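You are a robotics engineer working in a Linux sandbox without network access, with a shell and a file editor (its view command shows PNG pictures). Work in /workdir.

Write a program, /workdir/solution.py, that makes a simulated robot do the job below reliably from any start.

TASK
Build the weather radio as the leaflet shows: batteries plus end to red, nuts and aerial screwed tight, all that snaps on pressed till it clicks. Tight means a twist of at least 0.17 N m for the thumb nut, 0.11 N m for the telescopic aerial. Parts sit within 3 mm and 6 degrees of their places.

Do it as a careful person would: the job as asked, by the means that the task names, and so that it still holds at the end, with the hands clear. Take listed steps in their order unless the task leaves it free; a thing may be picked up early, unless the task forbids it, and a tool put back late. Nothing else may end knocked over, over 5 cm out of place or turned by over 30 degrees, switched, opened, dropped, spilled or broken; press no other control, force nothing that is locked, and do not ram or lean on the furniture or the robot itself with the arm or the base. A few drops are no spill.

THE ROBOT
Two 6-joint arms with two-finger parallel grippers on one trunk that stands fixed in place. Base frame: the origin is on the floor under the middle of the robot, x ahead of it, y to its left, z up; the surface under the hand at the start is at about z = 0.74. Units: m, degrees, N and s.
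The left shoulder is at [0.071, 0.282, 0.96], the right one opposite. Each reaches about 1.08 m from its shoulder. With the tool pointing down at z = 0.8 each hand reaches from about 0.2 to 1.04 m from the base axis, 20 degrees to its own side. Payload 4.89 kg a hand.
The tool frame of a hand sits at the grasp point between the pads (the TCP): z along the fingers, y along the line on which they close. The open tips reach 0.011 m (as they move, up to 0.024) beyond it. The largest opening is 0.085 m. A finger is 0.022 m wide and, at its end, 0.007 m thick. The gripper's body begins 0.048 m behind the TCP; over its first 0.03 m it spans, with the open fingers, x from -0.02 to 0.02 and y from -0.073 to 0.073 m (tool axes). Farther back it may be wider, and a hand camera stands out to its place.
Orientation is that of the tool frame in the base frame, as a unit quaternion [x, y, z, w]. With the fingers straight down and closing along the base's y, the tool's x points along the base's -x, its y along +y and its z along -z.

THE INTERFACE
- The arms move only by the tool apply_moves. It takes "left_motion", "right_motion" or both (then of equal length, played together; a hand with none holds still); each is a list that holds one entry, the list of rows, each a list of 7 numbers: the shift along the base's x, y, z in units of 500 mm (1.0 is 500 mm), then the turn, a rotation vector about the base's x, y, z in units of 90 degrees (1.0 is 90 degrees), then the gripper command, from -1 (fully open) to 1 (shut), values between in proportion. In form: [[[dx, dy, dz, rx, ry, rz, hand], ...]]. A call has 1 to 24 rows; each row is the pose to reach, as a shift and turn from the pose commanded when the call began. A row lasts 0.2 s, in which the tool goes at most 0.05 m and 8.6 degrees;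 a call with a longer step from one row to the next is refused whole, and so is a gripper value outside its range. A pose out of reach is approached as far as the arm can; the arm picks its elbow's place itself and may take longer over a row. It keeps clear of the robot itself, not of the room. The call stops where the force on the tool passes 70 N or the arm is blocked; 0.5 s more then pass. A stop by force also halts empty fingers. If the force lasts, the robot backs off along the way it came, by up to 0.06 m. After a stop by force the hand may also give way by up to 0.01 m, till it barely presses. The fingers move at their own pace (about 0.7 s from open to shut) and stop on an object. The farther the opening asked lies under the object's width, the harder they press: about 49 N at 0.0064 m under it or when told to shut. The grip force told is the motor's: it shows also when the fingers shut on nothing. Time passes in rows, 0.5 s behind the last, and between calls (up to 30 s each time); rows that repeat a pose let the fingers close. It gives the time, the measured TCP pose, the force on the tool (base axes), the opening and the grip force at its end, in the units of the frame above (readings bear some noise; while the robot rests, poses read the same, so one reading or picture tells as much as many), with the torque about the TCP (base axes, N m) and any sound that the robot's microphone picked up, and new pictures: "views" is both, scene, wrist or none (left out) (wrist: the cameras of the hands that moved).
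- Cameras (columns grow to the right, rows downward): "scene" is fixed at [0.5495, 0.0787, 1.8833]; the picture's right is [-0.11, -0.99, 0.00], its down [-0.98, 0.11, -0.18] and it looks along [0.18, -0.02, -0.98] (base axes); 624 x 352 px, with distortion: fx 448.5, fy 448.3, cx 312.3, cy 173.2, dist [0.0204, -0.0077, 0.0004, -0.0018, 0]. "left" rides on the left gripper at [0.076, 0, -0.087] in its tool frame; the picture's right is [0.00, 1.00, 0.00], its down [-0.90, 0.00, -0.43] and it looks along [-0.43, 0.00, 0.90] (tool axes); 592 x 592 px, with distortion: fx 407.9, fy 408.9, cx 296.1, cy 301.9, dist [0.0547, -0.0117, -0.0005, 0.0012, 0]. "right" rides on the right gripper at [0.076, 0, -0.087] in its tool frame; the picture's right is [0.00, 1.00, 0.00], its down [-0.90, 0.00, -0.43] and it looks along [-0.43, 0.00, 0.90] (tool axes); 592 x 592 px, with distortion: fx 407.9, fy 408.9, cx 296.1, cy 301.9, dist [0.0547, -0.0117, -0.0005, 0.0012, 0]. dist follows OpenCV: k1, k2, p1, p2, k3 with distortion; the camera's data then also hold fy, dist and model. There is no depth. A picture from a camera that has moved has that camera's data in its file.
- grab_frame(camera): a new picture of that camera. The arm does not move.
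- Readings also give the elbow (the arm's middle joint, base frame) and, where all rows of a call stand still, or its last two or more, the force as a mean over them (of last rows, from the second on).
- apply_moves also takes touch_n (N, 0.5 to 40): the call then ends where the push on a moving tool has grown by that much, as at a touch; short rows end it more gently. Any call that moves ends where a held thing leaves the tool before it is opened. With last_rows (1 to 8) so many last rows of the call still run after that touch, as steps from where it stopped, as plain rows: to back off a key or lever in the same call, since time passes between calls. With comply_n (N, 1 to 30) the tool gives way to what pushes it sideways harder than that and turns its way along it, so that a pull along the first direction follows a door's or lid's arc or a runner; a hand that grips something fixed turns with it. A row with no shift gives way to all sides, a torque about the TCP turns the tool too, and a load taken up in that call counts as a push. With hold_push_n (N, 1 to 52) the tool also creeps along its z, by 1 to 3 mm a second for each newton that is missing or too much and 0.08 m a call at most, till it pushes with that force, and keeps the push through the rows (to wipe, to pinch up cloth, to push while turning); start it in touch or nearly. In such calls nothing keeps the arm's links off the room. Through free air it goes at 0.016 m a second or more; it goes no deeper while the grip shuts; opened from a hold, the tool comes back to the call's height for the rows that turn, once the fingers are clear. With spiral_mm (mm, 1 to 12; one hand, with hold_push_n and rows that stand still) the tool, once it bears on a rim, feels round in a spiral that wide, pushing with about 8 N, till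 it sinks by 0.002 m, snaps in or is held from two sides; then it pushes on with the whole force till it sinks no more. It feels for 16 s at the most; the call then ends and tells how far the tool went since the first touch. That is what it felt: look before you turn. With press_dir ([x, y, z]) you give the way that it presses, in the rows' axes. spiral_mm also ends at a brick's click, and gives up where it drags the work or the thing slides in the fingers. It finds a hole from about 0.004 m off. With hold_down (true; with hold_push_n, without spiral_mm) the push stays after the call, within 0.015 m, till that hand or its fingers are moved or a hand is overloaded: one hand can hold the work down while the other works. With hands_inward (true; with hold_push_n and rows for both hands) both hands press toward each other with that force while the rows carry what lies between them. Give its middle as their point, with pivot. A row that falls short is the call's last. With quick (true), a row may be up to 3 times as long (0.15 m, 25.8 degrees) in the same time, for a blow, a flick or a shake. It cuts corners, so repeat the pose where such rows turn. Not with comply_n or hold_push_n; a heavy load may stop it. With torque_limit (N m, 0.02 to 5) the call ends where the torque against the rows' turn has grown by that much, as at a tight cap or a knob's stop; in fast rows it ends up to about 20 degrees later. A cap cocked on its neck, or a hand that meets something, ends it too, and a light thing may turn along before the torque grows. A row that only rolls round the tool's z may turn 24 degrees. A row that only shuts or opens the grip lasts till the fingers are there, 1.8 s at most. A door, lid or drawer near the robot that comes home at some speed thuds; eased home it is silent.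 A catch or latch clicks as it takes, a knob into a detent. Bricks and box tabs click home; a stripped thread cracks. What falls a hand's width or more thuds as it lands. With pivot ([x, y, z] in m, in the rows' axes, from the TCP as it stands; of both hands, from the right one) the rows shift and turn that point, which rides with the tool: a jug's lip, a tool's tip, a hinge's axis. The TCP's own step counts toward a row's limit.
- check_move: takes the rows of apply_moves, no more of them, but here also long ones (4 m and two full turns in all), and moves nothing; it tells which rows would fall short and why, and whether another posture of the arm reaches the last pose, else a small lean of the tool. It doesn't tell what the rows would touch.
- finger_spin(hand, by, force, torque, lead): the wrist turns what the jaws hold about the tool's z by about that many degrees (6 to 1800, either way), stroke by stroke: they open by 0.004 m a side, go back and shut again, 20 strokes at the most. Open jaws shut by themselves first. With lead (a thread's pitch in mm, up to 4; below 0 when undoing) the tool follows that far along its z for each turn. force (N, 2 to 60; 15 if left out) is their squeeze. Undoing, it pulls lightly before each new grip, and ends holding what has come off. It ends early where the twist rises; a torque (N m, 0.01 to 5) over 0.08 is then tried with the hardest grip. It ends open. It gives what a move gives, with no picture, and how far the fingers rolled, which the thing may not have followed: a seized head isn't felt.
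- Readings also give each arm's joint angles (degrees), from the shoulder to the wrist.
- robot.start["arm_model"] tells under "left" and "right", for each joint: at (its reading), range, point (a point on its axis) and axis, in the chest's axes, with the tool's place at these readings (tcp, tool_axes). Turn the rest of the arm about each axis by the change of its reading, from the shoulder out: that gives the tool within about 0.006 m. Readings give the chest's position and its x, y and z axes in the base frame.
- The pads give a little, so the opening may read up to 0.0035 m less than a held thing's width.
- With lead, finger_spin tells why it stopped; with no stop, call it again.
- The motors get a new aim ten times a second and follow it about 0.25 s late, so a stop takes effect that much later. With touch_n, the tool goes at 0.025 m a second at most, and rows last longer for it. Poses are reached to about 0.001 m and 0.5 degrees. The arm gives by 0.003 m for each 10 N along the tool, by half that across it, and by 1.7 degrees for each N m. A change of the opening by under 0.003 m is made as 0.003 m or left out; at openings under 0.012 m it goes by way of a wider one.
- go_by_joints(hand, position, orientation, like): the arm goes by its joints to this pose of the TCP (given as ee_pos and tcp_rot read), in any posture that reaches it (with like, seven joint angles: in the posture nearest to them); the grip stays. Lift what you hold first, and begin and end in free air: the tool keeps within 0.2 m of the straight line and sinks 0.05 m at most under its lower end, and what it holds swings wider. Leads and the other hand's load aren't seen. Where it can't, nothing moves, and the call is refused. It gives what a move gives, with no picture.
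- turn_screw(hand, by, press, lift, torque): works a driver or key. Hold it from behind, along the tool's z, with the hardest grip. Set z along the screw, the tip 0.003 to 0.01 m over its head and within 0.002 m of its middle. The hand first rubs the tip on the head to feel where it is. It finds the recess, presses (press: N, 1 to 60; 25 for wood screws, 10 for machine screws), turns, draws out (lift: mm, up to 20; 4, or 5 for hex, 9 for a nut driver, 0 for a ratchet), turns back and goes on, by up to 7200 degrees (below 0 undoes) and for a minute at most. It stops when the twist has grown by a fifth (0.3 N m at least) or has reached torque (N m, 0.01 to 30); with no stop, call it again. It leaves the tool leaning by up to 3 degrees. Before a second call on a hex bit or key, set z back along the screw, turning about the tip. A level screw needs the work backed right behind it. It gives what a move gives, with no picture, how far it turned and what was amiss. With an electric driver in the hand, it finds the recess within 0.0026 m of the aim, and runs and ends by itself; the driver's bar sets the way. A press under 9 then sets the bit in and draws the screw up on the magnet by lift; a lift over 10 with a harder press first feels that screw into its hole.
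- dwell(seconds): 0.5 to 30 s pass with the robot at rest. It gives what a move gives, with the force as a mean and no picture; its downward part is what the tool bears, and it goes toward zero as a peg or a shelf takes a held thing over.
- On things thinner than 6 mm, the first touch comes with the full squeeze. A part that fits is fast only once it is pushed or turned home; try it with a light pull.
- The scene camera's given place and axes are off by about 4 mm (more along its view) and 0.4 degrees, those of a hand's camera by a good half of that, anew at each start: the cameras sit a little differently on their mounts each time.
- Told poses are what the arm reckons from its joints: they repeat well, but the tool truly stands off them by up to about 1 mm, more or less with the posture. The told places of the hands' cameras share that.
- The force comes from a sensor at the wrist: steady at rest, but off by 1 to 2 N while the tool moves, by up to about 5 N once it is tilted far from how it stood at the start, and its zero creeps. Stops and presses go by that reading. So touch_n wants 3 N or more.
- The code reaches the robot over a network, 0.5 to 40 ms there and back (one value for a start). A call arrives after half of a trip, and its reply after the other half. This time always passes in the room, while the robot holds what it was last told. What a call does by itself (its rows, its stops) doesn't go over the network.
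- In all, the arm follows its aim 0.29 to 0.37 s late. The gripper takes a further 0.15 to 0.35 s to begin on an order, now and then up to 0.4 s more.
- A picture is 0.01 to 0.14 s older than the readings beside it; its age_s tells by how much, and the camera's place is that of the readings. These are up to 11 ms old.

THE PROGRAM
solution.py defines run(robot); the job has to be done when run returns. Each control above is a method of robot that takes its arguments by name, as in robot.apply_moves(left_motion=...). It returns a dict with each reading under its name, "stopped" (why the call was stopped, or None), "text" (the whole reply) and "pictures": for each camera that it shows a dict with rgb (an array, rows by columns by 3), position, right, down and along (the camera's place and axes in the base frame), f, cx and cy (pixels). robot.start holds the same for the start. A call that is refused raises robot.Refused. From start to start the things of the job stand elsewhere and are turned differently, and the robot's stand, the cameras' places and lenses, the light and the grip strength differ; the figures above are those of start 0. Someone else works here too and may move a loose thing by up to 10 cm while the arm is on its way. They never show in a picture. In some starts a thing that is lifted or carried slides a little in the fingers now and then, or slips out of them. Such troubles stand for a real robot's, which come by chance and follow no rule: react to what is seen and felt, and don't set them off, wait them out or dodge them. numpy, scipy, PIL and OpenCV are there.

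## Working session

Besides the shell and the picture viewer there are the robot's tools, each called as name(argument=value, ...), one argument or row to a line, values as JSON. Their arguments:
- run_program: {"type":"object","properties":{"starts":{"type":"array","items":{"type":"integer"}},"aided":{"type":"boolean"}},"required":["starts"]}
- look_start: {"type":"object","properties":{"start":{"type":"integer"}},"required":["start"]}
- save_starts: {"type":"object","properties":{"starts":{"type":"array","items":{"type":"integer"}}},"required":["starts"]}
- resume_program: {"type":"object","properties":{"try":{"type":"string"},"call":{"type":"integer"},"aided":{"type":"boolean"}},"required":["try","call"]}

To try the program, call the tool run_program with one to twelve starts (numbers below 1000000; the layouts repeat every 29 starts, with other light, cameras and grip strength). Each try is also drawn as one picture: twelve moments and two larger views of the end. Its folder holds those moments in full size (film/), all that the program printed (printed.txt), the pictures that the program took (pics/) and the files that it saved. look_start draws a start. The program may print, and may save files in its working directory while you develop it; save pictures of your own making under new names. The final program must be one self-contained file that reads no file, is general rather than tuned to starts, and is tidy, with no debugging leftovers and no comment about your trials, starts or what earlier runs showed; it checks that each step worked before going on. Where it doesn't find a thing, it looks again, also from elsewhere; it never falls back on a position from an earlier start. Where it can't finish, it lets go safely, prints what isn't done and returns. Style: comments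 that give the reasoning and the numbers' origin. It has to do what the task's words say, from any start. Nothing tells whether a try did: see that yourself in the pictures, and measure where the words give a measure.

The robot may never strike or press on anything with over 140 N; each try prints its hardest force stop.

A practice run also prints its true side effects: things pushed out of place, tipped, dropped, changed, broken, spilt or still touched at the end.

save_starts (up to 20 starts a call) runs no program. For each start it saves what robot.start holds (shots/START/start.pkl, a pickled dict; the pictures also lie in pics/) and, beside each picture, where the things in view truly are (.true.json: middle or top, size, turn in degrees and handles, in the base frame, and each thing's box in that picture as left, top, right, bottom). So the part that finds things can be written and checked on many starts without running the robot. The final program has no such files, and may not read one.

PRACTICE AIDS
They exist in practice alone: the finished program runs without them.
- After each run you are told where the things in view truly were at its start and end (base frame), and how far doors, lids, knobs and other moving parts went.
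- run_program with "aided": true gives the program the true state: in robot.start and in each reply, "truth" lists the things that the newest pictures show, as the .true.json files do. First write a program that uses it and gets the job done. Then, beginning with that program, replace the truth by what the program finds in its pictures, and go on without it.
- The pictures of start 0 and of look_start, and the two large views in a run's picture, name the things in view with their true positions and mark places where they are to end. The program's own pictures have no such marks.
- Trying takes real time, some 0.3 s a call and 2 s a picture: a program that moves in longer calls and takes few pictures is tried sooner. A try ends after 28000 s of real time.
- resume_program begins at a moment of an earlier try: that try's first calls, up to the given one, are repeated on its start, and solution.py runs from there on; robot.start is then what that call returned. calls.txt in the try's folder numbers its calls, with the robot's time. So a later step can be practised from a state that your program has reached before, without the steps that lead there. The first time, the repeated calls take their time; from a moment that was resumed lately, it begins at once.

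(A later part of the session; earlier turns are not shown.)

```bash
cd /workdir; cat src/d_parts.py src/e_arm.py src/f_kinds.py
```

```text
# ---------------------------------------------------------------------------------------------
# The kit, as measured on close-up pictures. The chassis' x points to its battery bay.
# ---------------------------------------------------------------------------------------------

NUT_STUDS, AERIAL_STUD, LAMP = [(-122, -11), (45, -13)], (-122, 62), (45, -58)
SHAFTS, DYNAMO_AT, CELL_ROWS = [(-95, -46), (-52, -46), (-2, -46)], (20, 36), (-43.2, 0, 43.2)

CHASSIS = Shape(
    box(0, 0, 0, 2, 200, 100, 'black'), box(0, 0, 2, 6, 279, 159, 'orange'), box(64, 0, 6, 41.3, 4, 154, 'orange'),
    *[box(0, s * 78.5, 2, 41.3, 280, 3, 'orange') for s in (-1, 1)],
    *[box(s * 138.5, 0, 2, 41.3, 3, 160, 'orange') for s in (-1, 1)],
    disc(-90, 25, 6, 20, 20, 'black', 16), disc(*LAMP, 6, 42, 9, 'black', 5),
    *[disc(*at, 6, 42, 7, 'black') for at in NUT_STUDS + [AERIAL_STUD]],
    *[disc(*at, 42, 57, 3, 'steel') for at in NUT_STUDS + [AERIAL_STUD]],
    *[disc(x, -46, 6, 18, 8, 'black') for x in (-74, -28)], *[disc(x, -46, 18, 27, 2, 'steel') for x in (-74, -28)],
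    *[box(x, -46, 6, 18, 6, 36, 'black') for x in (-106, 10)],
    *[box(20, 36 + s * 22.75, 6, 12, 49, 3.5, 'black') for s in (-1, 1)],
    *[box(20 + s * 22.75, 36, 6, 12, 3.5, 49, 'black') for s in (-1, 1)],
    *[box(-34.3, y, 6, 21.5, 17, 6, 'black') for y in (8, 60)],
    *[box(-34.3 + s * 7.1, y, 21.5, 30, 2.5, 6, 'black') for y in (8, 60) for s in (-1, 1)],
    *[box(-34.3, y, 6, 29, 9.5, 2.5, 'black') for y in (-1.5, 69.7)],
    *[solid for y in CELL_ROWS for solid in (
        box(102, y, 6, 13.7, 40, 32, 'black'), box(130, y, 6, 34.4, 4, 17.5, 'red'),
        box(73.7, y, 6, 34.4, 4, 17.5, 'black'),
        *[box(102 + a * 17, y + b * 15, 13.7, 25.5, 5.5, 2.5, 'black') for a in (-1, 1) for b in (-1, 1)])],
    spacing=2)
PANEL = Shape(
    box(-38.5, 0, 0, 4, 203, 160, 'cream'), box(-38, 22, 17.5, 28, 11.7, 76.5, 'black'),
    *[box(-38, y, 4, 17.5, 10.3, 9.5, 'black') for y in (-11.5, 55.5)],
    disc(*LAMP, 4, 9.5, 11.5, 'black', 8.5), disc(*LAMP, 4, 4.1, 8.5, 'hole'),
    *[disc(*at, 4, 4.1, 3.4, 'hole') for at in NUT_STUDS], disc(*AERIAL_STUD, 4, 4.1, 4.3, 'hole'),
    *[disc(*at, 4, 4.1, 5.1, 'hole') for at in SHAFTS + [DYNAMO_AT]],
    disc(-90, 25, 4, 4.1, 26, 'hole'), spacing=2)
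BOARD = Shape(
    box(0, 0, 0, 4, 128, 42, 'green'), box(46, 0, 4, 21, 28, 28, 'steel'), box(-25, -14.5, 4, 6, 18, 7, 'black'),
    *[box(x, 0, 4, 21, 18, 18, 'steel') for x in (-47, -4)], *[disc(x, 0, 21, 41, 2.8, 'brass') for x in (-47, -4, 46)],
    *[disc(x, y, 4, 13.7, 3.3, colour)
      for x, y, colour in ((-30, 14, 'blue'), (-20, 14, 'blue'), (25, 14, 'copper'), (16, -14, 'black'))])
SPEAKER = Shape(disc(0, 0, 0, 15, 15, 'black'), disc(0, 0, 15, 22, 19, 'steel'), disc(0, 0, 22, 32.6, 27, 'steel'),
                disc(0, 0, 32.6, 32.8, 24.3, 'black'))
DYNAMO = Shape(box(0, 0, 0, 19.5, 39.8, 39.8, 'blue'), disc(0, 0, 19.5, 30.5, 17, 'steel'), disc(0, 0, 30.5, 53, 2.8, 'steel'))
ROD = Shape(disc(0, 0, -32.8, 32.8, 5, 'black'), disc(0, 0, -15.3, 15.3, 7.7, 'copper'))
BATTERY = Shape(disc(0, 0, -25, -24, 12.5, 'chrome'), disc(0, 0, -24, 11.6, 12.8, 'purple'),
                disc(0, 0, 11.6, 22.2, 12.8, 'white'), disc(0, 0, 22.2, 22.6, 10, 'chrome'),
                disc(0, 0, 22.6, 25, 2.8, 'chrome'))
LID = Shape(box(0, 0, 5, 9, 75, 160, 'orange'), box(0, 0, 9, 24, 10, 50, 'orange'),
            *[box(s * 33, 0, 0, 5, 3, 150, 'orange') for s in (-1, 1)])
NUT = Shape(disc(0, 0, 0, 9, 11.5, 'brass'), disc(0, 0, 9, 15.7, 12.4, 'brass'))
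SMALL_KNOB = Shape(disc(0, 0, 0, 9, 10.4, 'black'), disc(0, 0, 9, 16.8, 10.9, 'black'))
TUNING_KNOB = Shape(disc(0, 0, 0, 9, 16.1, 'teal'), disc(0, 0, 9, 16.8, 16.9, 'teal'))
CRANK = Shape(disc(0, 0, 0, 15.7, 10.9, 'black'), disc(0, 0, 15.7, 17, 9.6, 'black'),
              box(17.7, 0, 0, 5.5, 29.5, 11.5, 'black'), disc(27.5, 0, 5.5, 26.4, 5.8, 'yellow'))
BULB = Shape(disc(0, 0, 0, 12, 4.6, 'steel'), disc(0, 0, 12, 29.3, 6.8, 'glass'), disc(0, 0, 29.3, 32.7, 4.2, 'glass'), spacing=1)
CAP = Shape(disc(0, 0, 0, 22.5, 14.8, 'red'), disc(0, 0, 22.5, 26, 11, 'red'))
AERIAL = Shape(disc(0, 0, 0, 30, 8.8, 'black'), disc(0, 0, 30, 112, 3.5, 'top'), disc(0, 0, 112, 126.5, 2.6, 'top'),
               disc(0, 0, 126.5, 133.5, 4.3, 'steel'))

STAND = Shape(box(0, 0, 0, 8, 150, 50, 'wood'), disc(19, 0, 8, 20, 9, 'wood', 5.5), disc(19, 0, 8, 8.1, 5.5, 'hole'),
              *[box(x, 0, 8, 24, 6, 20, 'wood') for x in (-65, -13)], spacing=2)
TRAY = Shape(box(0, 0, 0, 4, 152, 75, 'grey'),
             *[box(s * x, 0, 4, 8, 3, 40, 'grey') for x in (10, 41.5, 61.5) for s in (-1, 1)], spacing=2)

# ---------------------------------------------------------------------------------------------
# The arms
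# ---------------------------------------------------------------------------------------------

# Link lengths and offsets, read off robot.start["arm_model"].
UPPER_ARM, FOREARM, WRIST_ASIDE, WRIST_AHEAD, WRIST_TO_TCP = 0.425, 0.392, 0.134, 0.1, 0.242
FULL_OPENING = 0.085
FINGERS_DOWN = spin(Y, 180)
HOVER, LOOK = 0.045, 0.08                     # a part waits so high over its seat; a hand looks from so far back


def tool_turn(heading=0.0, lean=0.0, roll=0.0):
    """Fingers down, swung by lean towards the heading, and rolled about their own axis (degrees)."""
    return spin(Z, heading) @ spin(Y, -lean) @ FINGERS_DOWN @ spin(Z, roll)


def tip_reach(opening):
    """How far the tips lie beyond the TCP: they swing on 57 mm links, from 11 mm open to 24 mm shut."""
    return np.sqrt(0.0572 ** 2 - (opening / 2 - 0.0049) ** 2) - 0.0325


@functools.lru_cache(maxsize=256)
def hand_spheres(opening):
    """The hand as rows (x, y, z, radius) in the tool frame, from its pictures by the other hand."""
    y, tip = opening / 2 / MM, tip_reach(opening) / MM
    finger = [(x, y + 3.5, tip - up, 3.5) for x in (-7.5, -2.5, 2.5, 7.5) for up in np.arange(3.5, 38, 5)]
    finger += [(x, y + 7, tip - up, 6) for x in (-2.5, 2.5) for up in (11, 17, 23, 29, 35)]
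    finger += [(x, y + out, tip - up, 10) for x in (-6, 6) for out, up in ((9, 47), (24, 52))]
    finger += [(x, (y + 24) * (1 - s) + (52 + y / 3) * s, (tip - 52) * (1 - s) - (70 + y / 3) * s, 13)
               for x in (-8, 8) for s in (0.33, 0.66, 1)]
    body = [(0, side, -70, 22) for side in (-22, 0, 22)] + [(0, 0, -up, 43) for up in (125, 165, 205)]
    body += [(80, 0, -103, 26), (52, 0, -118, 12), (-42, 0, -97, 22), (-42, 0, -114, 22)]    # camera, plug
    return np.array(finger + [(x, -y, z, r) for x, y, z, r in finger] + body) * MM


def finger_shape(opening):
    """What of its own hand a camera sees, in the tool frame."""
    y, tip = opening / 2 / MM, tip_reach(opening) / MM
    return Shape(box(0, 0, -100, -49, 32, 80, 'black'), *[solid for s in (-1, 1) for solid in (
        box(0, s * (y + 3.5), tip - 38, tip, 22, 7, 'black'),
        box(0, s * (y + 7), tip - 40, tip - 5, 15, 12, 'black'),
        box(0, s * (y + 16), tip - 58, tip - 37, 30, 34, 'black'),
        box(0, s * (y / 2 + 34), -90, tip - 50, 40, 56, 'black'))], spacing=200)


class Mishap(Exception):
    """A step didn't go as planned; look again and try anew."""


class Arm:
    def __init__(self, robot, side, sounds):
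        self.robot, self.side, self.sounds, self.out = robot, side, sounds, 1 if side == 'left' else -1
        self.base = np.add(robot.start['chest position'], robot.start['arm_model'][side]['point'][0])
        self.mount_error = np.eye(4)
        self.top_colour = None
        self.asked = FULL_OPENING
        self.load = self.hold = self.in_hand = None             # what it holds, how it took that, its pose in the tool frame
        self.first_sight = None                                 # how the load looked before it could slide
        self.home = pose((0.45, 0.45 * self.out, 1.05)) @ FINGERS_DOWN         # in front of the top, out of the way
        self.read(robot.start)

    def call(self, control, **arguments):
        try:
            reply = getattr(self.robot, control)(**arguments)
        except self.robot.Refused as refusal:
            raise Mishap(f'the robot refused a move ({refusal})') from None
        self.read(reply)
        return reply

    def read(self, reply):
        side = self.side
        self.T = pose(reply[side + '_ee_pos'], Rotation.from_quat(reply[side + '_tcp_rot']).as_matrix())
        self.force, self.opening = np.array(reply[side + '_force']), reply[side + '_grip_width']
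        self.stopped, self.pictures = reply['stopped'] or '', reply.get('pictures')
        self.sounds += [word for line in reply['text'].splitlines() if line.startswith('heard')
                        for word in re.findall('snap|pop', line)]
        if load := self.load:
            load.T = self.T @ self.in_hand
            if 'left the tool' in self.stopped or self.opening < self.hold.grip.width / 2:
                self.load, load.lost, load.fallen = None, True, True
                raise Mishap(f'the {load.kind.name} slipped out of the fingers')

    def solve(self, T):
        """Joint angles (rad) for tool poses with the elbow up, and the reach to spare (< 0: can't)."""
        x, y, z = T[..., :3, 0], T[..., :3, 1], T[..., :3, 2]
        wrist = T[..., :3, 3] - WRIST_TO_TCP * z - self.base
        heading = np.arctan2(wrist[..., 1], wrist[..., 0]) + self.out * np.arcsin(
            np.minimum(WRIST_ASIDE / np.hypot(wrist[..., 0], wrist[..., 1]), 1))
        ahead = np.stack([np.cos(heading), np.sin(heading), 0 * heading], -1)
        hinge = np.cross(Z, ahead)
        link = unit(np.cross(z, hinge))
        u, v = ((wrist - WRIST_AHEAD * link) * ahead).sum(-1), (wrist - WRIST_AHEAD * link)[..., 2]
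        elbow = np.arccos(np.clip((u * u + v * v - UPPER_ARM ** 2 - FOREARM ** 2) / (2 * UPPER_ARM * FOREARM), -1, 1))
        shoulder = np.arctan2(u, v) - np.arctan2(FOREARM * np.sin(elbow), UPPER_ARM + FOREARM * np.cos(elbow))
        pitch = np.arctan2(link[..., 2], (link * ahead).sum(-1))
        aside = np.arcsin(np.clip((z * hinge).sum(-1), -1, 1))
        roll = np.arctan2(-(y * link).sum(-1), -(x * link).sum(-1))
        # The roll joint ends at 175 degrees, and the wrist is singular when the tool points along the hinges.
        allowed = (np.abs(roll) < np.radians(170)) & (np.abs(aside) < np.radians(65)) & (np.abs(pitch) < 1.6)
        spare = np.where(allowed, UPPER_ARM + FOREARM - np.hypot(u, v), -1.0)
        return np.stack([heading, shoulder, elbow, pitch, aside, roll], -1), spare

    def reaches(self, T, spare=0.003):
        return self.solve(T)[1] > spare

    def posture(self, joints):
        """The tool's pose at these joint angles, and the forearm and wrist as spheres."""
        heading, shoulder, elbow, pitch, aside, roll = joints
        ahead = np.array([np.cos(heading), np.sin(heading), 0])
        hinge = np.array([-ahead[1], ahead[0], 0])
        along = np.sin(shoulder + elbow) * ahead + np.cos(shoulder + elbow) * Z
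        end = self.base + UPPER_ARM * (np.sin(shoulder) * ahead + np.cos(shoulder) * Z) + FOREARM * along
        bend = end - self.out * WRIST_ASIDE * hinge
        link, down = np.cos(pitch) * ahead + np.sin(pitch) * Z, np.sin(pitch) * ahead - np.cos(pitch) * Z
        z = np.sin(aside) * hinge + np.cos(aside) * down
        across = np.cos(aside) * hinge - np.sin(aside) * down
        x, y = -np.cos(roll) * link - np.sin(roll) * across, np.cos(roll) * across - np.sin(roll) * link
        wrist = bend + WRIST_AHEAD * link
        centres = [end - s * along for s in (0, 0.08, 0.16, 0.24)] + [(end + bend) / 2, bend, bend - 0.03 * link, wrist]
        return pose(wrist + WRIST_TO_TCP * z, np.c_[x, y, z]), np.c_[centres, np.full(len(centres), 0.062)]

    def spheres(self, T, opening):
        hand = hand_spheres(opening)
        return np.r_[np.c_[carry(T, hand[:, :3]), hand[:, 3]], self.posture(self.solve(T)[0])[1]]

    def sweep(self, A, B):
        """Tool poses on the straight way in joint space from A to B, within the limits of a row."""
        a, b = self.solve(A)[0], self.solve(B)[0]
        rows = max(1, int(np.abs(b - a).max() / 0.3))
        while True:
            way = [self.posture(a + (b - a) * s)[0] for s in np.linspace(0, 1, rows + 1)]
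            over = max(max(np.linalg.norm(Q[:3, 3] - P[:3, 3]) / 0.045, np.linalg.norm(turn_between(P, Q)) / 8)
                       for P, Q in zip(way, way[1:]))
            if over <= 1:
                return way[1:-1] + [B]
            rows = int(rows * over) + 1

    @staticmethod
    def line(A, B, step=0.04):
        """Tool poses on the straight line from A to B."""
        shift, turn = B[:3, 3] - A[:3, 3], turn_between(A, B)
        rows = int(max(np.linalg.norm(shift) / step, np.linalg.norm(turn) / 8)) + 1
        return [twisted(A, np.r_[shift, np.radians(turn)] * k / rows, A[:3, 3]) for k in range(1, rows + 1)]

    def follow(self, way, **options):
        """Runs through the poses, 24 rows a call; True unless it was stopped."""
        grip = float(np.clip(1 - 2 * self.asked / FULL_OPENING, -1, 1))
        for first in range(0, len(way), 24):
            rows = [[*map(float, (T[:3, 3] - self.T[:3, 3]) / 0.5), *map(float, turn_between(self.T, T) / 90), grip]
                    for T in way[first:first + 24]]
            self.call('apply_moves', **{self.side + '_motion': [rows]}, **options)
            if self.stopped:
                return False
        return True

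    def move(self, T, step=0.04, **options):
        return self.follow(self.line(self.T, T, step), **options)

    def set_fingers(self, opening):
        self.asked = min(opening, FULL_OPENING)
        self.follow([self.T])

    def push(self, force, **options):
        """Bears straight down with a force for a good second."""
        self.follow([self.T] * 6, hold_push_n=force, press_dir=[0, 0, -1], **options)

    def ease(self, rest):
        """Takes back a push that has been added to the force at rest; the arm gives some 2200 N/m."""
        for _ in range(4):
            if self.force[2] - rest[2] < 2:
                break
            self.move(raised(self.T, (self.force[2] - rest[2]) / 2200))

    def let_go(self, opening):
        self.load = None
        self.set_fingers(opening)
        self.move(backed(self.T, LOOK), 0.016)

    def feel(self, T):
        """Goes slowly towards a pose till something is touched; True if it was."""
        return not self.move(T, 0.003, touch_n=4)

    def twirl(self, degrees, torque):
        """Screws what is between the fingers onto its stud, of 1 mm pitch. Returns how far the fingers rolled."""
        reply = self.call('finger_spin', hand=self.side, by=degrees, force=15, torque=torque, lead=1.0)
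        self.asked = self.opening
        return abs(reply['fingers rolled'])


# ---------------------------------------------------------------------------------------------
# Kinds of things, and the ways to hold them
# ---------------------------------------------------------------------------------------------

UPRIGHT, LYING, FLIPPED = np.eye(4), spin(Y, 90), spin(X, 180)
ON_EDGE = {side: spin(Y, 10) @ spin(X, 90 * side) for side in (1, -1)}       # the crank's hub is thicker than its handle
ON_RIM = spin(Y, 62)                          # the loudspeaker, on the edges of its magnet and its rim
ROUND, BOTH_WAYS, ACROSS = 24, (0, 180), (90, -90)
LEANS = (0, 15, -15, 30, -30, 45, -42)        # above 0 the camera is on top; underneath it soon meets the top

# The tool's pose in the thing's frame, how much worse the grip is than the best one for that thing, and by how much
# the opening may read less than the width; the pads give by up to 3.5 mm.
Grip = collections.namedtuple('Grip', 'tool width cost play', defaults=[0, 0.005])


def grips(at, width, below, headings=(0,), leans=LEANS, rest=UPRIGHT, cost=0):
    """Grips on a resting thing that close across each heading, on a point and a width in mm. The pads reach
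    below that point by so much. They are 22 mm wide, so the more they lean, the more it is their corner that holds."""
    found = []
    for heading, lean in itertools.product(headings, leans):
        a = np.radians(lean)
        tip = mm(11 * np.sign(lean) * (np.cos(a) - 1 + abs(lean) / 45), 0, 11 * abs(np.sin(a)) - below)
        tool = pose(carry(rest, np.multiply(at, MM))) @ spin(Z, heading) @ tip @ tool_turn(0, lean, 180)
        found.append(Grip(inverse(rest) @ backed(tool, tip_reach(width * MM)), width * MM, cost))
    return found


def tipping(z, width, leans=(52, -38)):
    """Grips that serve a part both on end and on its side, with the middle of the fingertips on its axis at a height
    (mm). The hand leans by 52 degrees with its camera on top, and so by 38 with the camera underneath."""
    return [Grip(backed(mm(0, 0, z) @ tool_turn(0, lean, 180), tip_reach(width * MM)), width * MM) for lean in leans]


class Kind:
    """fold: how many turns about its own z leave it alike. rests: how it can lie on the top, the usual way first."""

    def __init__(self, name, shape, grips=(), fold=1, rests=(UPRIGHT,), reversible=False, count=1, hollow=False):
        self.name, self.shape, self.grips, self.count, self.hollow = name, shape, grips, count, hollow
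        self.symmetries = np.array([spin(Z, 360 * k / fold) @ flip for k in range(fold)
                                    for flip in (UPRIGHT, FLIPPED)[:1 + reversible]])
        self.rests = [pose(-carry(R, shape.middle) * (1, 1, 0) - carry(R, shape.corners)[..., 2].min() * Z) @ R
                      for R in rests]

    def headings(self, rest, step):
        """The turns about the vertical in which a rest looks different."""
        fold = ((rest @ self.symmetries @ inverse(rest))[:, 2, 2] > 0.999).sum()
        return np.arange(0, 360 / fold - 1e-6, max(step, 15 * (fold > 4)))


def squat(name, shape, z, width, below, count=1):
    """A short round part with a blind hole underneath. It stands upright at first, but can fall any way up.
    A leaning finger's corner reaches 8.7 mm lower than the middle of its tip."""
    height = shape.high[2] / MM
    ways = grips((0, 0, z), width, below) + tipping(10, width) + tipping(height - 10, width, (142, -128))
    for across, headings, rest in ((width, BOTH_WAYS, LYING), (height, ACROSS, LYING), (width, (0,), FLIPPED)):
        ways += grips((0, 0, height / 2), across, 5, headings, (0, 15, 30, -30), rest, 0.3)
    return Kind(name, shape, ways, ROUND, [UPRIGHT, LYING, FLIPPED], count=count, hollow=True)


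def lump(thing):
    """A small thing as a kind that is taken by its middle from any side, and leaning as far as the top allows.
    It may turn as the jaws shut, so such grips serve to get it out of a corner, but not to fit it."""
    shape, rest, ways = thing.shape, pose(turn=thing.T[:3, :3]), []
    for heading in range(0, 360, 10):
        turned = spin(Z, -heading) @ rest
        x, y, z = carry(turned, shape.wire - shape.middle).T / MM
        y = y[np.abs(x) <= max(11, np.abs(x).min())]      # what comes between the pads
        at = shape.middle / MM + (y.min() + y.max()) / 2 * turned[1, :3]
        ways += grips(at, min(np.ptp(y), 80), min(4, -z.min() - 2), (heading,), LEANS + (52, -48), rest)
    widest = min(0.07, 1.5 * min(grip.width for grip in ways))
    return Kind(thing.kind.name, shape, [g._replace(play=0.45 * g.width) for g in ways if g.width < widest], rests=[rest])


WALL_GRIPS = [grip for s in (-1, 1) for at, headings in (
    *[((x, s * 78.5, 36), BOTH_WAYS) for x in (-50, -10, 30)], *[((s * 138.5, y, 36), ACROSS) for y in (-22, 22)])
    for grip in grips(at, 3, 10, headings, (0, 15))]
HANDLE_GRIPS = grips((-38, 22, 64.5), 12, 9, ACROSS)         # on the chassis, once the panel is on

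# Large and striking things come first: what they explain can't be taken for a smaller thing.
KINDS = {kind.name: kind for kind in (
    Kind('chassis', CHASSIS, WALL_GRIPS),
    # Held the first way round, the panel lets the camera see past its edge.
    Kind('panel', PANEL, grips((-38, 3, 22.5), 12, 9, (90,)) + grips((-38, 3, 22.5), 12, 9, (-90,), cost=0.8)),
    Kind('lid', LID, grips((0, 0, 17), 10, 5.7, (90,)) + grips((0, 0, 17), 50, 5.7, cost=0.2)
         + [grip for y in (55, -55) for grip in grips((0, y, 7), 75, 5, (90,), cost=1)], 2),
    Kind('stand', STAND),
    Kind('tray', TRAY, fold=2),
    Kind('tuner board', BOARD, grips((-4, 0, 13), 18, 6.5, BOTH_WAYS + ACROSS) + grips((46, 0, 13), 28, 6.5, BOTH_WAYS)),
    Kind('loudspeaker', SPEAKER, grips((0, 0, 27), 53.6, 9.3), ROUND, [UPRIGHT, ON_RIM]),
    Kind('dynamo', DYNAMO, grips((0, 0, 16), 40, 6.5) + tipping(10, 40) + grips((0, 0, 12), 40, 3, BOTH_WAYS, (0, 15), LYING),
         4, [UPRIGHT, LYING]),
    Kind('ferrite rod', ROD, grips((0, 0, 0), 15.5, 5, rest=LYING) + grips((0, 0, 0), 66, 5, (90,), rest=LYING, cost=0.4),
         ROUND, [LYING], reversible=True),
    Kind('battery', BATTERY, grips((0, 0, 0), 25, 6.2, BOTH_WAYS, rest=LYING)
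         + grips((0, 0, 0), 50, 9, ACROSS, rest=LYING, cost=0.4), ROUND, [LYING, UPRIGHT, FLIPPED], count=3),
    squat('tuning knob', TUNING_KNOB, 9, 33.6, 6),
    squat('cap', CAP, 17, 29.5, 6),
    Kind('crank', CRANK, grips((0, 0, 9.5), 22, 6, BOTH_WAYS, (0, 15, -15)) + [
        grip for side, rest in ON_EDGE.items()
        for grip in grips((11.2, 1.9 * side, 17), 43.5, 9, ACROSS, rest=rest) + grips((0, 0, 8.2), 16.5, 7, BOTH_WAYS, rest=rest)],
        rests=[*ON_EDGE.values(), UPRIGHT]),
    squat('thumb nut', NUT, 8.5, 24.8, 5.2, count=2),
    squat('small knob', SMALL_KNOB, 9, 22, 6, count=2),
    Kind('aerial', AERIAL, grips((0, 0, 95), 8, 11, leans=(0, 15, 30)) + tipping(15, 17.6)
         + grips((0, 0, 20), 17.6, 5, BOTH_WAYS, (0, 15), LYING), ROUND, [UPRIGHT, LYING]),
    # Taken near its tip and leaning towards its base, the lying bulb can be turned upright in the same grip.
    Kind('bulb', BULB, grips((0, 0, 29.5), 13.6, 6, leans=(-23, -45), rest=LYING)
         + grips((0, 0, 20), 13.6, 5, BOTH_WAYS, rest=LYING) + grips((0, 0, 16.7), 33.5, 5.5, ACROSS, rest=LYING, cost=0.6),
         ROUND, [LYING]))}


class Thing:
    def __init__(self, kind, T):
        self.kind, self.shape, self.T = kind, kind.shape, T
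        self.seat = None                      # its pose in the chassis, once it is there
        self.proud = 0.0                      # how far it has still to be pressed or screwed down
        self.faint = False                    # it was found with so little merit that it may be something else
        self.lost = False                     # it isn't where it was last seen
        self.fallen = False                   # it has fallen once, so it may lie anywhere and any way up
        self.stuck = False                    # it lies on its seat, but has to be lifted and put on anew
        self.stubborn = False                 # it has once been pressed in vain

    @property
    def middle(self):
        return carry(self.T, self.shape.middle)


class Step:
    """A part's way into the chassis. seat: its pose there in the end. It is let go so much above that (mm); if it stops
    higher still by more than slack, it bears on a rim. push: the force to seat it in the grip (N). top: the height on it
    to press on for a click. twist: how tight to screw it (N m). steepest: how far the hand may lean."""

    def __init__(self, name, seat, above=0.0, slack=1.5, push=6, top=None, twist=None, steepest=20):
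        self.kind, self.seat, self.above, self.slack, self.push = KINDS[name], seat, above * MM, slack * MM, push
        self.top, self.twist, self.steepest = top, twist, steepest

    def holds(self, T):
        """Whether a part at this pose in the chassis is in the seat; a round one's own turn is known to 7.5 degrees."""
        shift = carry(T, self.kind.shape.middle) - carry(self.seat, self.kind.shape.middle)
        turn = min(np.linalg.norm(turn_between(self.seat @ alike, T)) for alike in self.kind.symmetries)
        return np.linalg.norm(shift[:2]) < 0.003 and -0.004 < shift[2] < self.above + self.slack + 0.0015 and turn < 9


# The leaflet's order. The batteries' own z is their plus end; it goes to the red contacts at the chassis' +x.
STEPS = [
    Step('dynamo', mm(*DYNAMO_AT, 6)),
    Step('loudspeaker', mm(-90, 25, 6)),
    Step('tuner board', mm(-48, -46, 18)),
    Step('ferrite rod', mm(-34.3, 34, 26.5) @ spin(Z, 90) @ LYING),
    *[Step('battery', mm(102.4, y, 26.7) @ LYING, slack=9, push=17, top=12.8) for y in CELL_ROWS],
    Step('panel', mm(0, 0, 42), slack=2),
    Step('lid', mm(101.5, 0, 37), 1, push=20, top=24, steepest=35),
    *[Step('thumb nut', mm(*at, 46), 5.8, twist=0.17) for at in NUT_STUDS],
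    Step('tuning knob', mm(*SHAFTS[2], 48), 1, top=17),
    *[Step('small knob', mm(*at, 48), 1, top=17) for at in SHAFTS[:2]],
    Step('crank', mm(*DYNAMO_AT, 48), 1, top=17),
    Step('bulb', mm(*LAMP, 30), 9, push=0, top=33.5, steepest=70),
    Step('cap', mm(*LAMP, 45), 1, top=26),
    Step('aerial', mm(*AERIAL_STUD, 46), 3.3, twist=0.11, steepest=55)]
```

```bash
cd /workdir; cat src/g_find.py src/h_bench.py src/i_plan.py
```

```text
# ---------------------------------------------------------------------------------------------
# Finding things
# ---------------------------------------------------------------------------------------------

class Grid:
    """Square cells on a level plane; a row holds one y."""

    def __init__(self, low, high, cell):
        self.origin, self.cell = np.array(low[:2], float), cell
        self.size = tuple(int(n) + 1 for n in (np.array(high[:2]) - self.origin) / cell)

    def points(self, z):
        rows, columns = np.indices(self.size[::-1])
        return np.dstack([self.origin[0] + self.cell * columns, self.origin[1] + self.cell * rows, 0 * rows + z])

    def index(self, points):
        at = np.clip(np.round((points[..., :2] - self.origin) / self.cell).astype(int), 0, np.subtract(self.size, 1))
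        return at[..., 1], at[..., 0]


def stencils(shape, rest, cell):
    """A resting shape seen from straight above: (colour, height, mask) for each colour that shows low down,
    and the mask of a band around it."""
    gap = 0.003 + 0.08 * shape.radius                     # large things have wide shadows
    half = int((shape.radius + gap + 0.008) / cell)
    grid = Grid([-half * cell] * 2, [(half + 0.5) * cell] * 2, cell)
    eye = 30 * Z
    depth, solid = shape.cast(carry(inverse(rest), eye), unit(grid.points(0).reshape(-1, 3) - eye) @ rest[:3, :3])
    tint = np.where(depth < np.inf, shape.tint[solid], -1).reshape(grid.size)
    height = carry(rest, shape.centre)[solid, 2].reshape(grid.size)
    masks = [(t, np.median(height[tint == t]), tint == t) for t in np.unique(tint) if t > TINT['top']]
    outside = cv2.distanceTransform(np.uint8(tint < 0), cv2.DIST_L2, 3) * cell
    return ([m for m in masks if m[2].sum() > 0.035 * (tint >= 0).sum() and m[1] < 0.06],
            (outside > gap) & (outside < gap + 0.007))


def guesses(views, explained, kind, rest, low, high, level, allowed):
    """Allowed poses between two corners where a resting thing would account for the colours that are not yet
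    explained, with nothing strange around it: (merit, pose) each."""
    grid = Grid(low, high, max(0.002, kind.shape.radius / 30))
    masks, band = stencils(kind.shape, rest, grid.cell)
    layers = []
    for tint, z, mask in masks:
        seen = sum(view.flattened(1, grid, level + z) for view in views)
        like = sum(view.flattened(view.likeness(tint) * (1 - 0.8 * known), grid, level + z)
                   for view, known in zip(views, explained))
        layers.append(((like + 0.03) / (seen + 0.2), np.float32(mask) / mask.sum(), 1 / len(masks)))
    # The thing's own flanks hide part of the band, so each cell of it counts as the best view shows it.
    z = level + min(0.02, carry(rest, kind.shape.middle)[2])
    clear = np.max([view.flattened(known, grid, z) for view, known in zip(views, explained)], 0)
    clear[sum(view.flattened(1, grid, z) for view in views) < 0.5] = 0.6
    layers.append((clear, np.float32(band) / band.sum(), 0.5))
    found, points, middle = [], grid.points(level), (len(band) - 1) / 2
    headings = kind.headings(rest, np.clip(0.5 / kind.shape.radius, 5, 15))
    for half in np.array_split(headings, 1 + (headings[-1] > 180)):         # ends can look much alike
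        merits = np.ones((len(half), *clear.shape), np.float32)
        for merit, heading in zip(merits, half):
            M = cv2.getRotationMatrix2D((middle, middle), -float(heading), 1)
            for like, mask, power in layers:
                merit *= np.maximum(cv2.filter2D(like, -1, cv2.warpAffine(mask, M, mask.shape)), 1e-4) ** power
        best = merits.max(0) * allowed(points)
        for _ in range(7):
            row, column = map(int, np.unravel_index(best.argmax(), best.shape))
            heading = half[merits[:, row, column].argmax()]
            found.append((best[row, column] ** (2 / 3), pose(points[row, column]) @ spin(Z, heading) @ rest))
            cv2.circle(best, (column, row), int(max(0.015, 0.4 * kind.shape.radius) / grid.cell), 0, -1)
    return found


FLAT = np.array([0.01, 0.01, 1e-4, 1e-4, 1e-4, 0.2])          # leeway of a thing that rests on something level
ASKEW = np.array([0.008, 0.008, 0.006, 0.2, 0.2, 0.2])        # and of one that may lie on an edge or a rib


def best_fit(fits):
    """Of some (pose, share of the edges found), the best."""
    return max(fits, key=lambda found: np.nan_to_num(found[1]))


def settle(views, bench, kind, T):
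    """Fits a thing that isn't on the bench yet as it rests on what is under its middle, or askew if that is uneven.
    More freedom always fits a little better, and must make up for that."""
    shape, reaches = kind.shape, (int(7 + 90 * kind.shape.radius), 8, 5, 3)
    T = raised(T, bench.levels(carry(T, shape.middle[None]))[0] - carry(T, shape.corners)[..., 2].min())
    near = neighbours(bench.bodies(), shape, T)
    fits = [fit(views, shape, T, FLAT, near, reaches, 200)]
    if bench.uneven(Thing(kind, fits[0][0])):
        T, share = fit(views, shape, raised(T, 0.003), ASKEW, near, reaches, 200)
        fits.append((T, 0.92 * share))
    return best_fit(fits)


def find(views, bench, kind, low, high, rests, levels, fallen=False):
    """The likeliest thing of a kind besides those known, and its merit (0 to 1). What has fallen may lie anywhere."""
    allowed = bench.allowed(*bench.things * fallen)
    explained = [view.explained(bench.bodies()) for view in views]
    found = [guess for rest in rests for level in levels
             for guess in guesses(views, explained, kind, rest, low, high, level, allowed)
             if abs(bench.levels(carry(guess[1], kind.shape.middle[None]))[0] - level) < 0.018]
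    best = (0.0, None)
    for merit, T in sorted(found, key=lambda guess: -guess[0])[:14 * len(rests)]:
        if merit > best[0]:
            T, share = settle(views, bench, kind, T)
            if merit * share > best[0] and not bench.taken(carry(T, kind.shape.middle)):
                best = (merit * share, Thing(kind, T))
    return best


def neighbours(bodies, shape, T, within=0.04):
    """The bodies close enough to a shape to hide part of it or to show behind it."""
    middle = carry(T, shape.middle)[None]
    return [(other, at) for other, at in bodies if other.distance(carry(inverse(at), middle))[0] < shape.radius + within]


def top_bounds(views):
    """The corners of the part of the work top that holds the kit: its front and left edge as seen, and behind and
    to the right as far as the views go. The floor can look like the top, but the top's edge lies between them."""
    grid = Grid((0.4, -0.7), (1.2, 0.75), 0.004)
    labels = ndimage.label(np.any([ndimage.binary_erosion(view.flattened(view.plain, grid, TABLE) > 0.9) for view in views], 0))[0]
    top = labels == 1 + np.bincount(labels.ravel())[1:].argmax()
    front = np.percentile(top.argmax(1)[top.sum(1) > 20], 15) - 2
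    left = len(top) + 1 - np.percentile(top[::-1].argmax(0)[top.sum(0) > 20], 15)
    return grid.origin + (front * grid.cell, 0), np.array([1.2, grid.origin[1] + left * grid.cell])


# ---------------------------------------------------------------------------------------------
# The work top: what is where, and how much room there is
# ---------------------------------------------------------------------------------------------

AMPLE = 0.03                                  # room beyond this isn't worked out
SURE = 0.25                                   # things score 0.3 to 0.85, look-alikes mostly under 0.2


class Bench:
    def __init__(self):
        self.things = []
        self.jinxed = []                      # holds that have led to trouble
        self.grid = Grid((0.4, -0.8), (1.35, 0.7), 0.007)
        self.low = self.high = self.on_top = None
        self.carved = False
        self.foreign = np.zeros(self.grid.size[::-1], bool)
        self.heights = self.grid.cell * np.arange(56)
        # Till the top has been seen, all of it counts as high as the tallest thing of the kit, the aerial on its stand.
        self.clutter = np.maximum(self.heights - 0.145, 0)[:, None, None] + self.foreign

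    def measure(self, views):
        self.low, self.high = top_bounds(views)
        points = self.grid.points(TABLE)[..., :2]
        self.on_top = ((points > self.low + 0.012) & (points < (9, self.high[1] - 0.012))).all(2)

    def one(self, name):
        return next((thing for thing in self.things if thing.kind.name == name), None)

    def bodies(self, *but):
        return [(thing.shape, thing.T) for thing in self.things if thing not in but]

    def radio(self):
        """The chassis and all that is in it."""
        return [thing for thing in self.things if thing.seat is not None]

    def movable(self):
        return [thing for thing in self.things if thing.kind.grips and thing.seat is None]

    def place_radio(self, T):
        for thing in self.radio():
            thing.T = raised(T @ thing.seat, thing.proud)

    def allowed(self, *but):
        """Tells for points whether a thing can lie there on the top: not in a foreign patch, nor under a large part."""
        large = [(t.shape, t.T) for t in self.things if t.kind.name in ('chassis', 'panel', 'lid') and t not in but]
        free = ~self.foreign & ~self.footprint(large)
        return lambda points: free[self.grid.index(points)]

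    def carve(self, views):
        """Marks all else that stands on the top: whatever rises from cells that show neither the bare top nor
        a known thing, as high as no view passes over it, tapering by a cell in twelve. Patches wider than any part, such as the leaflet
        with its drawings of the parts, are foreign and never searched."""
        known = [view.bare | (cv2.dilate(np.uint8(view.painted(self.bodies()) != TINT['top']),
                                         np.ones((25, 25), np.uint8))[::2, ::2] > 0) for view in views]
        layers = [self.on_top]
        for layer, z in enumerate(self.heights):
            solid = ndimage.binary_erosion(layers[-1]) if layer % 12 == 11 else layers[-1].copy()
            solid &= sum(view.flattened(k, self.grid, TABLE + z) for view, k in zip(views, known)) < 0.5
            solid &= z < 0.28                                                 # the leaflet's board is the highest thing
            layers.append(ndimage.binary_opening(solid, np.ones((3, 3))))     # rims of shadows are thinner
        self.carved = True
        self.foreign = ndimage.binary_dilation(ndimage.binary_opening(layers[1], np.ones((11, 11))), np.ones((7, 7)))
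        # The leaflet stands behind the kit and leans back by 30 degrees, but no view passes over it.
        leaflet = self.foreign & layers[1] & (np.abs(self.grid.points(0)[..., 1]) < 0.45)
        before = leaflet & (self.grid.cell * (leaflet.cumsum(1) - 1) <= 0.5 * self.heights[:, None, None])
        self.clutter = ndimage.distance_transform_edt(~np.array(layers[1:]) | before) * self.grid.cell

    def strays(self):
        """The places of small patches of clutter amid the kit, which may be parts that weren't recognised."""
        labels, count = ndimage.label((self.clutter[0] == 0) & ~self.foreign)
        places = [self.grid.points(TABLE)[labels == 1 + i].mean(0) for i in range(count)]
        return [at for at in places if at[0] < 1.1 and abs(at[1]) < 0.5]

    def add(self, thing):
        """Takes in a thing that may have counted as clutter so far."""
        self.things.append(thing)
        if self.carved:
            own = ndimage.binary_dilation(self.footprint([(thing.shape, thing.T)]), iterations=3) & ~self.foreign
            if (self.clutter[0][own] == 0).any():
                self.clutter = ndimage.distance_transform_edt((self.clutter > 0) | own) * self.grid.cell

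    def taken(self, point):
        return any(shape.distance(carry(inverse(T), point[None]))[0] < 0 for shape, T in self.bodies())

    def levels(self, points, *but):
        """How high it is under points, as seen from far above."""
        eye = points.mean(0) + 30 * Z
        return np.maximum(eye[2] - cast(self.bodies(*but), eye, unit(points - eye))[0], TABLE)

    def uneven(self, thing):
        return np.ptp(self.levels(carry(thing.T, thing.shape.wire), thing)) > 0.002

    def room(self, spheres, *but):
        """How far each sphere (x, y, z, radius) is from everything on the top."""
        centres, radius = spheres[..., :3].reshape(-1, 3), spheres[..., 3].ravel()
        layer = np.clip(np.round((centres[:, 2] - TABLE) / self.grid.cell).astype(int), 0, len(self.clutter) - 1)
        room = np.minimum(self.clutter[(layer, *self.grid.index(centres))] - radius, AMPLE)
        for shape, T in self.bodies(*but):
            near = np.flatnonzero(np.linalg.norm(centres - carry(T, shape.middle), axis=1) - radius < shape.radius + AMPLE)
            if len(near):
                room[near] = np.minimum(room[near], shape.distance(carry(inverse(T), centres[near])) - radius[near])
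        return room.reshape(spheres.shape[:-1])

    def footprint(self, bodies):
        cells = np.zeros(self.foreign.shape, np.uint8)
        for shape, T in bodies:
            rows, columns = self.grid.index(carry(T, shape.corners).reshape(-1, 3))
            cv2.fillConvexPoly(cells, cv2.convexHull(np.int32(np.c_[columns, rows])), 1)
        return cells > 0

    def floor_room(self, bodies):
        """For each cell, how far it is from the bodies, the clutter and the top's edges."""
        return np.minimum(ndimage.distance_transform_edt(self.on_top & ~self.footprint(bodies)) * self.grid.cell,
                          self.clutter[0])

    def spots(self, thing, towards, keep_free=()):
        """Free poses in which a thing can be put down, in every rest and heading, on the way to a point."""
        room = np.float32(self.floor_room(self.bodies(thing) + list(keep_free)))
        points, found = self.grid.points(TABLE), []
        detour = sum(np.linalg.norm(points - end, axis=2) for end in (thing.middle, towards))
        detour += 3 * np.maximum(points[..., 0] - 0.78, 0)                   # leaning grips need reach to spare
        n = int(thing.shape.radius / self.grid.cell) + 1
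        row, column = np.array(room.shape) // 2
        for rest in thing.kind.rests:
            for heading in thing.kind.headings(rest, 30):
                turned = spin(Z, heading) @ rest
                cells = self.footprint([(thing.shape, pose(points[row, column]) @ turned)])
                around = cv2.erode(room, np.uint8(cells[row - n:row + n + 1, column - n:column + n + 1]))
                merit = np.where(around > 0.016, np.minimum(around, 0.05) - 0.06 * detour, -9.0)
                for _ in range(4):
                    best = np.unravel_index(merit.argmax(), merit.shape)
                    if merit[best] > -9:
                        found.append(pose(points[best]) @ turned)
                    merit[np.linalg.norm(points - points[best], axis=2) < 0.12] = -9
        return found


# ---------------------------------------------------------------------------------------------
# Planning grips and ways
# ---------------------------------------------------------------------------------------------

GAPS = (0.022, 0.014, 0.008)                  # how much wider than a thing the fingers open, if there is room
LIFT, STEEPEST = 0.03, 70                     # a part is first lifted straight up so far; a hand leans so far at most
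HANDLING = 1.5                                # the cost of one more pick, in the units of strain()

Hold = collections.namedtuple('Hold', 'cost arm grip tool opening')


def strain(arm, tools, lift, steepest):
    """How awkward tool poses are (inf: the hand can't come to them, or can't lift from them). Fingers straight down
    cost nothing, a lean of 40 degrees costs 1, and so do pads that stand 12 degrees out of level."""
    joints, spare = arm.solve(tools)
    for other in (raised(tools, lift), backed(tools, LOOK)):
        spare = np.minimum(spare, arm.solve(other)[1])
    lean, tilt = np.degrees(np.arccos(np.clip(-tools[..., 2, 2], -1, 1))), np.degrees(np.arcsin(tools[..., 2, 1].clip(-1, 1)))
    cost = (lean / 40) ** 2 + (tilt / 12) ** 2 + (joints[..., 5] / 5) ** 4 + 0.3 * np.exp(-np.abs(spare) / 0.008)
    cost += 5 * np.minimum(tools[..., 1, 3] * arm.out, 0) ** 2               # the other arm's side is its own
    return np.where((spare > 0.003) & (lean < steepest) & (np.abs(tilt) < 20), cost, np.inf)


def tightness(bench, arm, thing, T, tool, width, gaps=GAPS):
    """How tight it is for a hand that comes along its fingers and shuts them on a thing at a pose, as a cost
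    (inf: there is no room), and how far the fingers are best opened."""
    best = (np.inf, None)
    shut = arm.spheres(tool, width)
    if (shut[:, 2] - shut[:, 3]).min() > TABLE + 0.5 * MM and bench.room(shut, thing).min() > 0.5 * MM:
        for gap in gaps:
            opening, cost = min(width + gap, FULL_OPENING), 10 * (gaps[0] - gap)
            if cost < best[0]:
                coming = np.repeat(arm.spheres(tool, opening)[None], 5, 0)
                coming[..., :3] -= np.outer(np.linspace(0, 1, 5) ** 1.5 * LOOK, tool[:3, 2])[:, None]
                room = bench.room(coming, thing).min()
                own = (thing.shape.distance(carry(inverse(T), coming[0, :, :3])) - coming[0, :, 3]).min()
                if min(room, own) > 0.5 * MM:
                    best = min(best, (cost + 0.6 * max(0, 1 - room / 0.008), opening))
    return best


def best_hold(bench, arm, thing, T, grip, lift=LIFT, steepest=STEEPEST, symmetries=None, gaps=GAPS):
    """The best of the alike ways for an arm to have a grip on a thing at a pose; it costs inf if there is none."""
    tools = T @ (thing.kind.symmetries if symmetries is None else symmetries) @ grip.tool
    costs = strain(arm, tools, lift, steepest) + grip.cost
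    for hold in bench.jinxed:                 # what has failed once is likely to fail again
        costs += (hold.arm is arm) * (np.abs((tools - hold.tool) * (1, 1, 1, 30)).max((1, 2)) < 0.2)
    best = Hold(np.inf, arm, grip, None, None)
    for i in np.argsort(costs):
        if costs[i] < best.cost:
            cost, opening = tightness(bench, arm, thing, T, tools[i], grip.width, gaps)
            if costs[i] + cost < best.cost:
                best = Hold(costs[i] + cost, arm, grip, tools[i], opening)
    return best


def plan(bench, arms, thing, goals, spots=(), lift=LIFT, steepest=STEEPEST):
    """The cheapest way to bring a thing to one of the goals, if need be by way of spots where it changes hands
    or grips: a list of (hold to take it, pose to bring it to, hold there), or None. It is a shortest path
    between poses and grips; only the links on the best path so far are checked for room."""
    poses = [thing.T, *goals, *spots]
    limits = np.array([(LIFT, STEEPEST)] + [(lift, steepest)] * len(goals) + [(LIFT, STEEPEST)] * len(spots))
    ways = list(itertools.product(arms, thing.kind.grips))
    alike = np.array(poses)[:, None] @ thing.kind.symmetries
    costs = np.array([strain(arm, alike @ grip.tool, LIFT, limits[:, 1:]).min(1) + grip.cost for arm, grip in ways]).T
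    holds, n = {}, len(poses)
    while goals:
        graph = np.full((n + len(ways),) * 2, np.inf)
        graph[:n, n:] = costs + HANDLING / 2
        total, before = csgraph.dijkstra(csgraph.csgraph_from_dense(graph, null_value=np.inf), directed=False,
                                         indices=0, return_predecessors=True)
        path = [1 + int(total[1:1 + len(goals)].argmin())]
        if total[path[0]] == np.inf:
            return None
        while path[0]:
            path.insert(0, before[path[0]])
        links = [(min(pair), max(pair) - n) for pair in zip(path, path[1:])]
        unchecked = [link for link in links if link not in holds]
        if not unchecked:
            return [(holds[take], poses[put[0]], holds[put]) for take, put in zip(links[::2], links[1::2])]
        for p, w in unchecked:
            holds[p, w] = best_hold(bench, ways[w][0], thing, poses[p], ways[w][1], *limits[p])
            costs[p, w] = holds[p, w].cost
    return None


def plan_seating(bench, arms, thing, step):
    """Looks for spots only if no single grip does it at a low cost."""
    seat = raised(bench.one('chassis').T @ step.seat, step.above)
    legs = plan(bench, arms, thing, [seat], (), HOVER, step.steepest)
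    if legs and legs[0][0].cost + legs[0][2].cost < HANDLING:
        return legs
    return plan(bench, arms, thing, [seat], bench.spots(thing, seat[:3, 3]), HOVER, step.steepest)


def route(bench, arm, goal):
    """Ways that lead the hand and its load to a pose, each to be ended before the next: the lowest arch
    that keeps 15 mm from everything (4 at a pinch), or near its ends as much as these allow. None if there is none."""
    def spheres(T):
        load = carry(T @ arm.in_hand, arm.load.shape.block) if arm.load else np.zeros((0, 3))
        return np.r_[arm.spheres(T, max(arm.opening, arm.asked)), np.c_[load, np.zeros(len(load))]]

    def over(T, level):
        """The pose lifted till its lowest point is on a level, and drawn in as far as the arm's reach asks."""
        lowest = (spheres(T)[:, 2] - spheres(T)[:, 3]).min()
        T, inward = raised(T, max(0, level - lowest)), pose(0.005 * unit((arm.base - T[:3, 3]) * (1, 1, 0)))
        for _ in range(40):
            if arm.reaches(T):
                break
            T = inward @ T
        return T

    # A thing may have been moved since it was last seen, so longer ways keep above all loose parts.
    far = np.linalg.norm(goal[:2, 3] - arm.T[:2, 3]) > 0.05
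    levels = TABLE + np.array([0, 0.06, 0.08, 0.1, 0.13, 0.16, 0.2, 0.25, 0.3])[int(far):]
    for margin, level in itertools.product((0.015, 0.004), levels):
        stops = [arm.T, over(arm.T, level), over(goal, level), goal]
        if not all(arm.reaches(T, 0) for T in stops[1:]):
            continue
        ways = [arm.sweep(A, B) for A, B in zip(stops, stops[1:]) if not np.allclose(A, B, atol=1e-5)]
        rows = np.array([spheres(T) for T in [arm.T] + sum(ways, [])])
        rows = np.concatenate([np.linspace(a, b, 4, endpoint=False) for a, b in zip(rows, rows[1:])] + [rows[-1:]])
        room = np.minimum(bench.room(rows, arm.load), rows[..., 2] - rows[..., 3] - TABLE)
        needed = np.min([room[end] + 0.15 * np.linalg.norm((rows - rows[end])[..., :2], axis=2) for end in (0, -1)], 0)
        if (room >= np.minimum(margin, 0.6 * needed - MM)).all():
            return ways
    return None


def within_reach(arms, chassis, steps, spare):
    """Whether the seats of steps can be worked on from straight above, for each of some poses of the chassis."""
    tcp = np.array([step.seat[:3, 3] + (step.kind.grips[0].tool[2, 3] * step.seat[2, 2] + step.above + LOOK) * Z for step in steps])
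    tools = np.tile(FINGERS_DOWN, (len(chassis), len(tcp), 1, 1))
    tools[..., :3, 3] = np.array([carry(T, tcp) for T in chassis])
    return np.any([arm.reaches(tools, spare) for arm in arms], 0).all(1)


def plan_chassis(bench, arms, steps):
    """The nearest place within reach to slide the chassis to: its poses on the way, and the parts in that way."""
    chassis = bench.one('chassis')
    twists = np.array([(-x, y, 0, 0, 0, np.radians(turn)) for x in np.arange(0, 0.25, 0.01)
                       for y in np.arange(-0.2, 0.21, 0.02) for turn in (0, -12, 12, -24, 24, -45, 45)])
    effort = np.linalg.norm(twists * (1, 1, 0, 0, 0, 0.2), axis=1)
    places = [twisted(chassis.T, twist, chassis.middle) for twist in twists]
    good = within_reach(arms, places, steps, 0.007)
    effort += 0.06 * ~within_reach(arms, places, steps, 0.013)               # pushes can shift it by some millimetres
    loose = [thing for thing in bench.movable() if thing.kind.name != 'aerial']
    free = bench.on_top & (bench.clutter[0] > 0.012) & ~ndimage.binary_dilation(
        bench.footprint(bench.bodies(*bench.radio(), *loose)), iterations=2)
    # The fingers need 2 cm between a part and the chassis' wall.
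    margins = [ndimage.distance_transform_edt(~bench.footprint([(t.shape, t.T)])) * bench.grid.cell < 0.02 for t in loose]
    under = bench.footprint([(chassis.shape, chassis.T)])
    best = (np.inf, None, None)
    for i in np.argsort(effort):
        if good[i] and effort[i] < best[0]:
            way = [twisted(chassis.T, twists[i] * s, chassis.middle) for s in np.linspace(0, 1, 5)]
            swept = bench.footprint([(chassis.shape, T) for T in way]) & ~under
            blocking = [thing for thing, margin in zip(loose, margins) if (margin & swept).any()]
            cost = effort[i] + sum(0.05 + 25 * thing.shape.radius ** 2 for thing in blocking)
            if cost < best[0] and free[swept].all():
                best = (cost, way, blocking)
    return best[1:]
```

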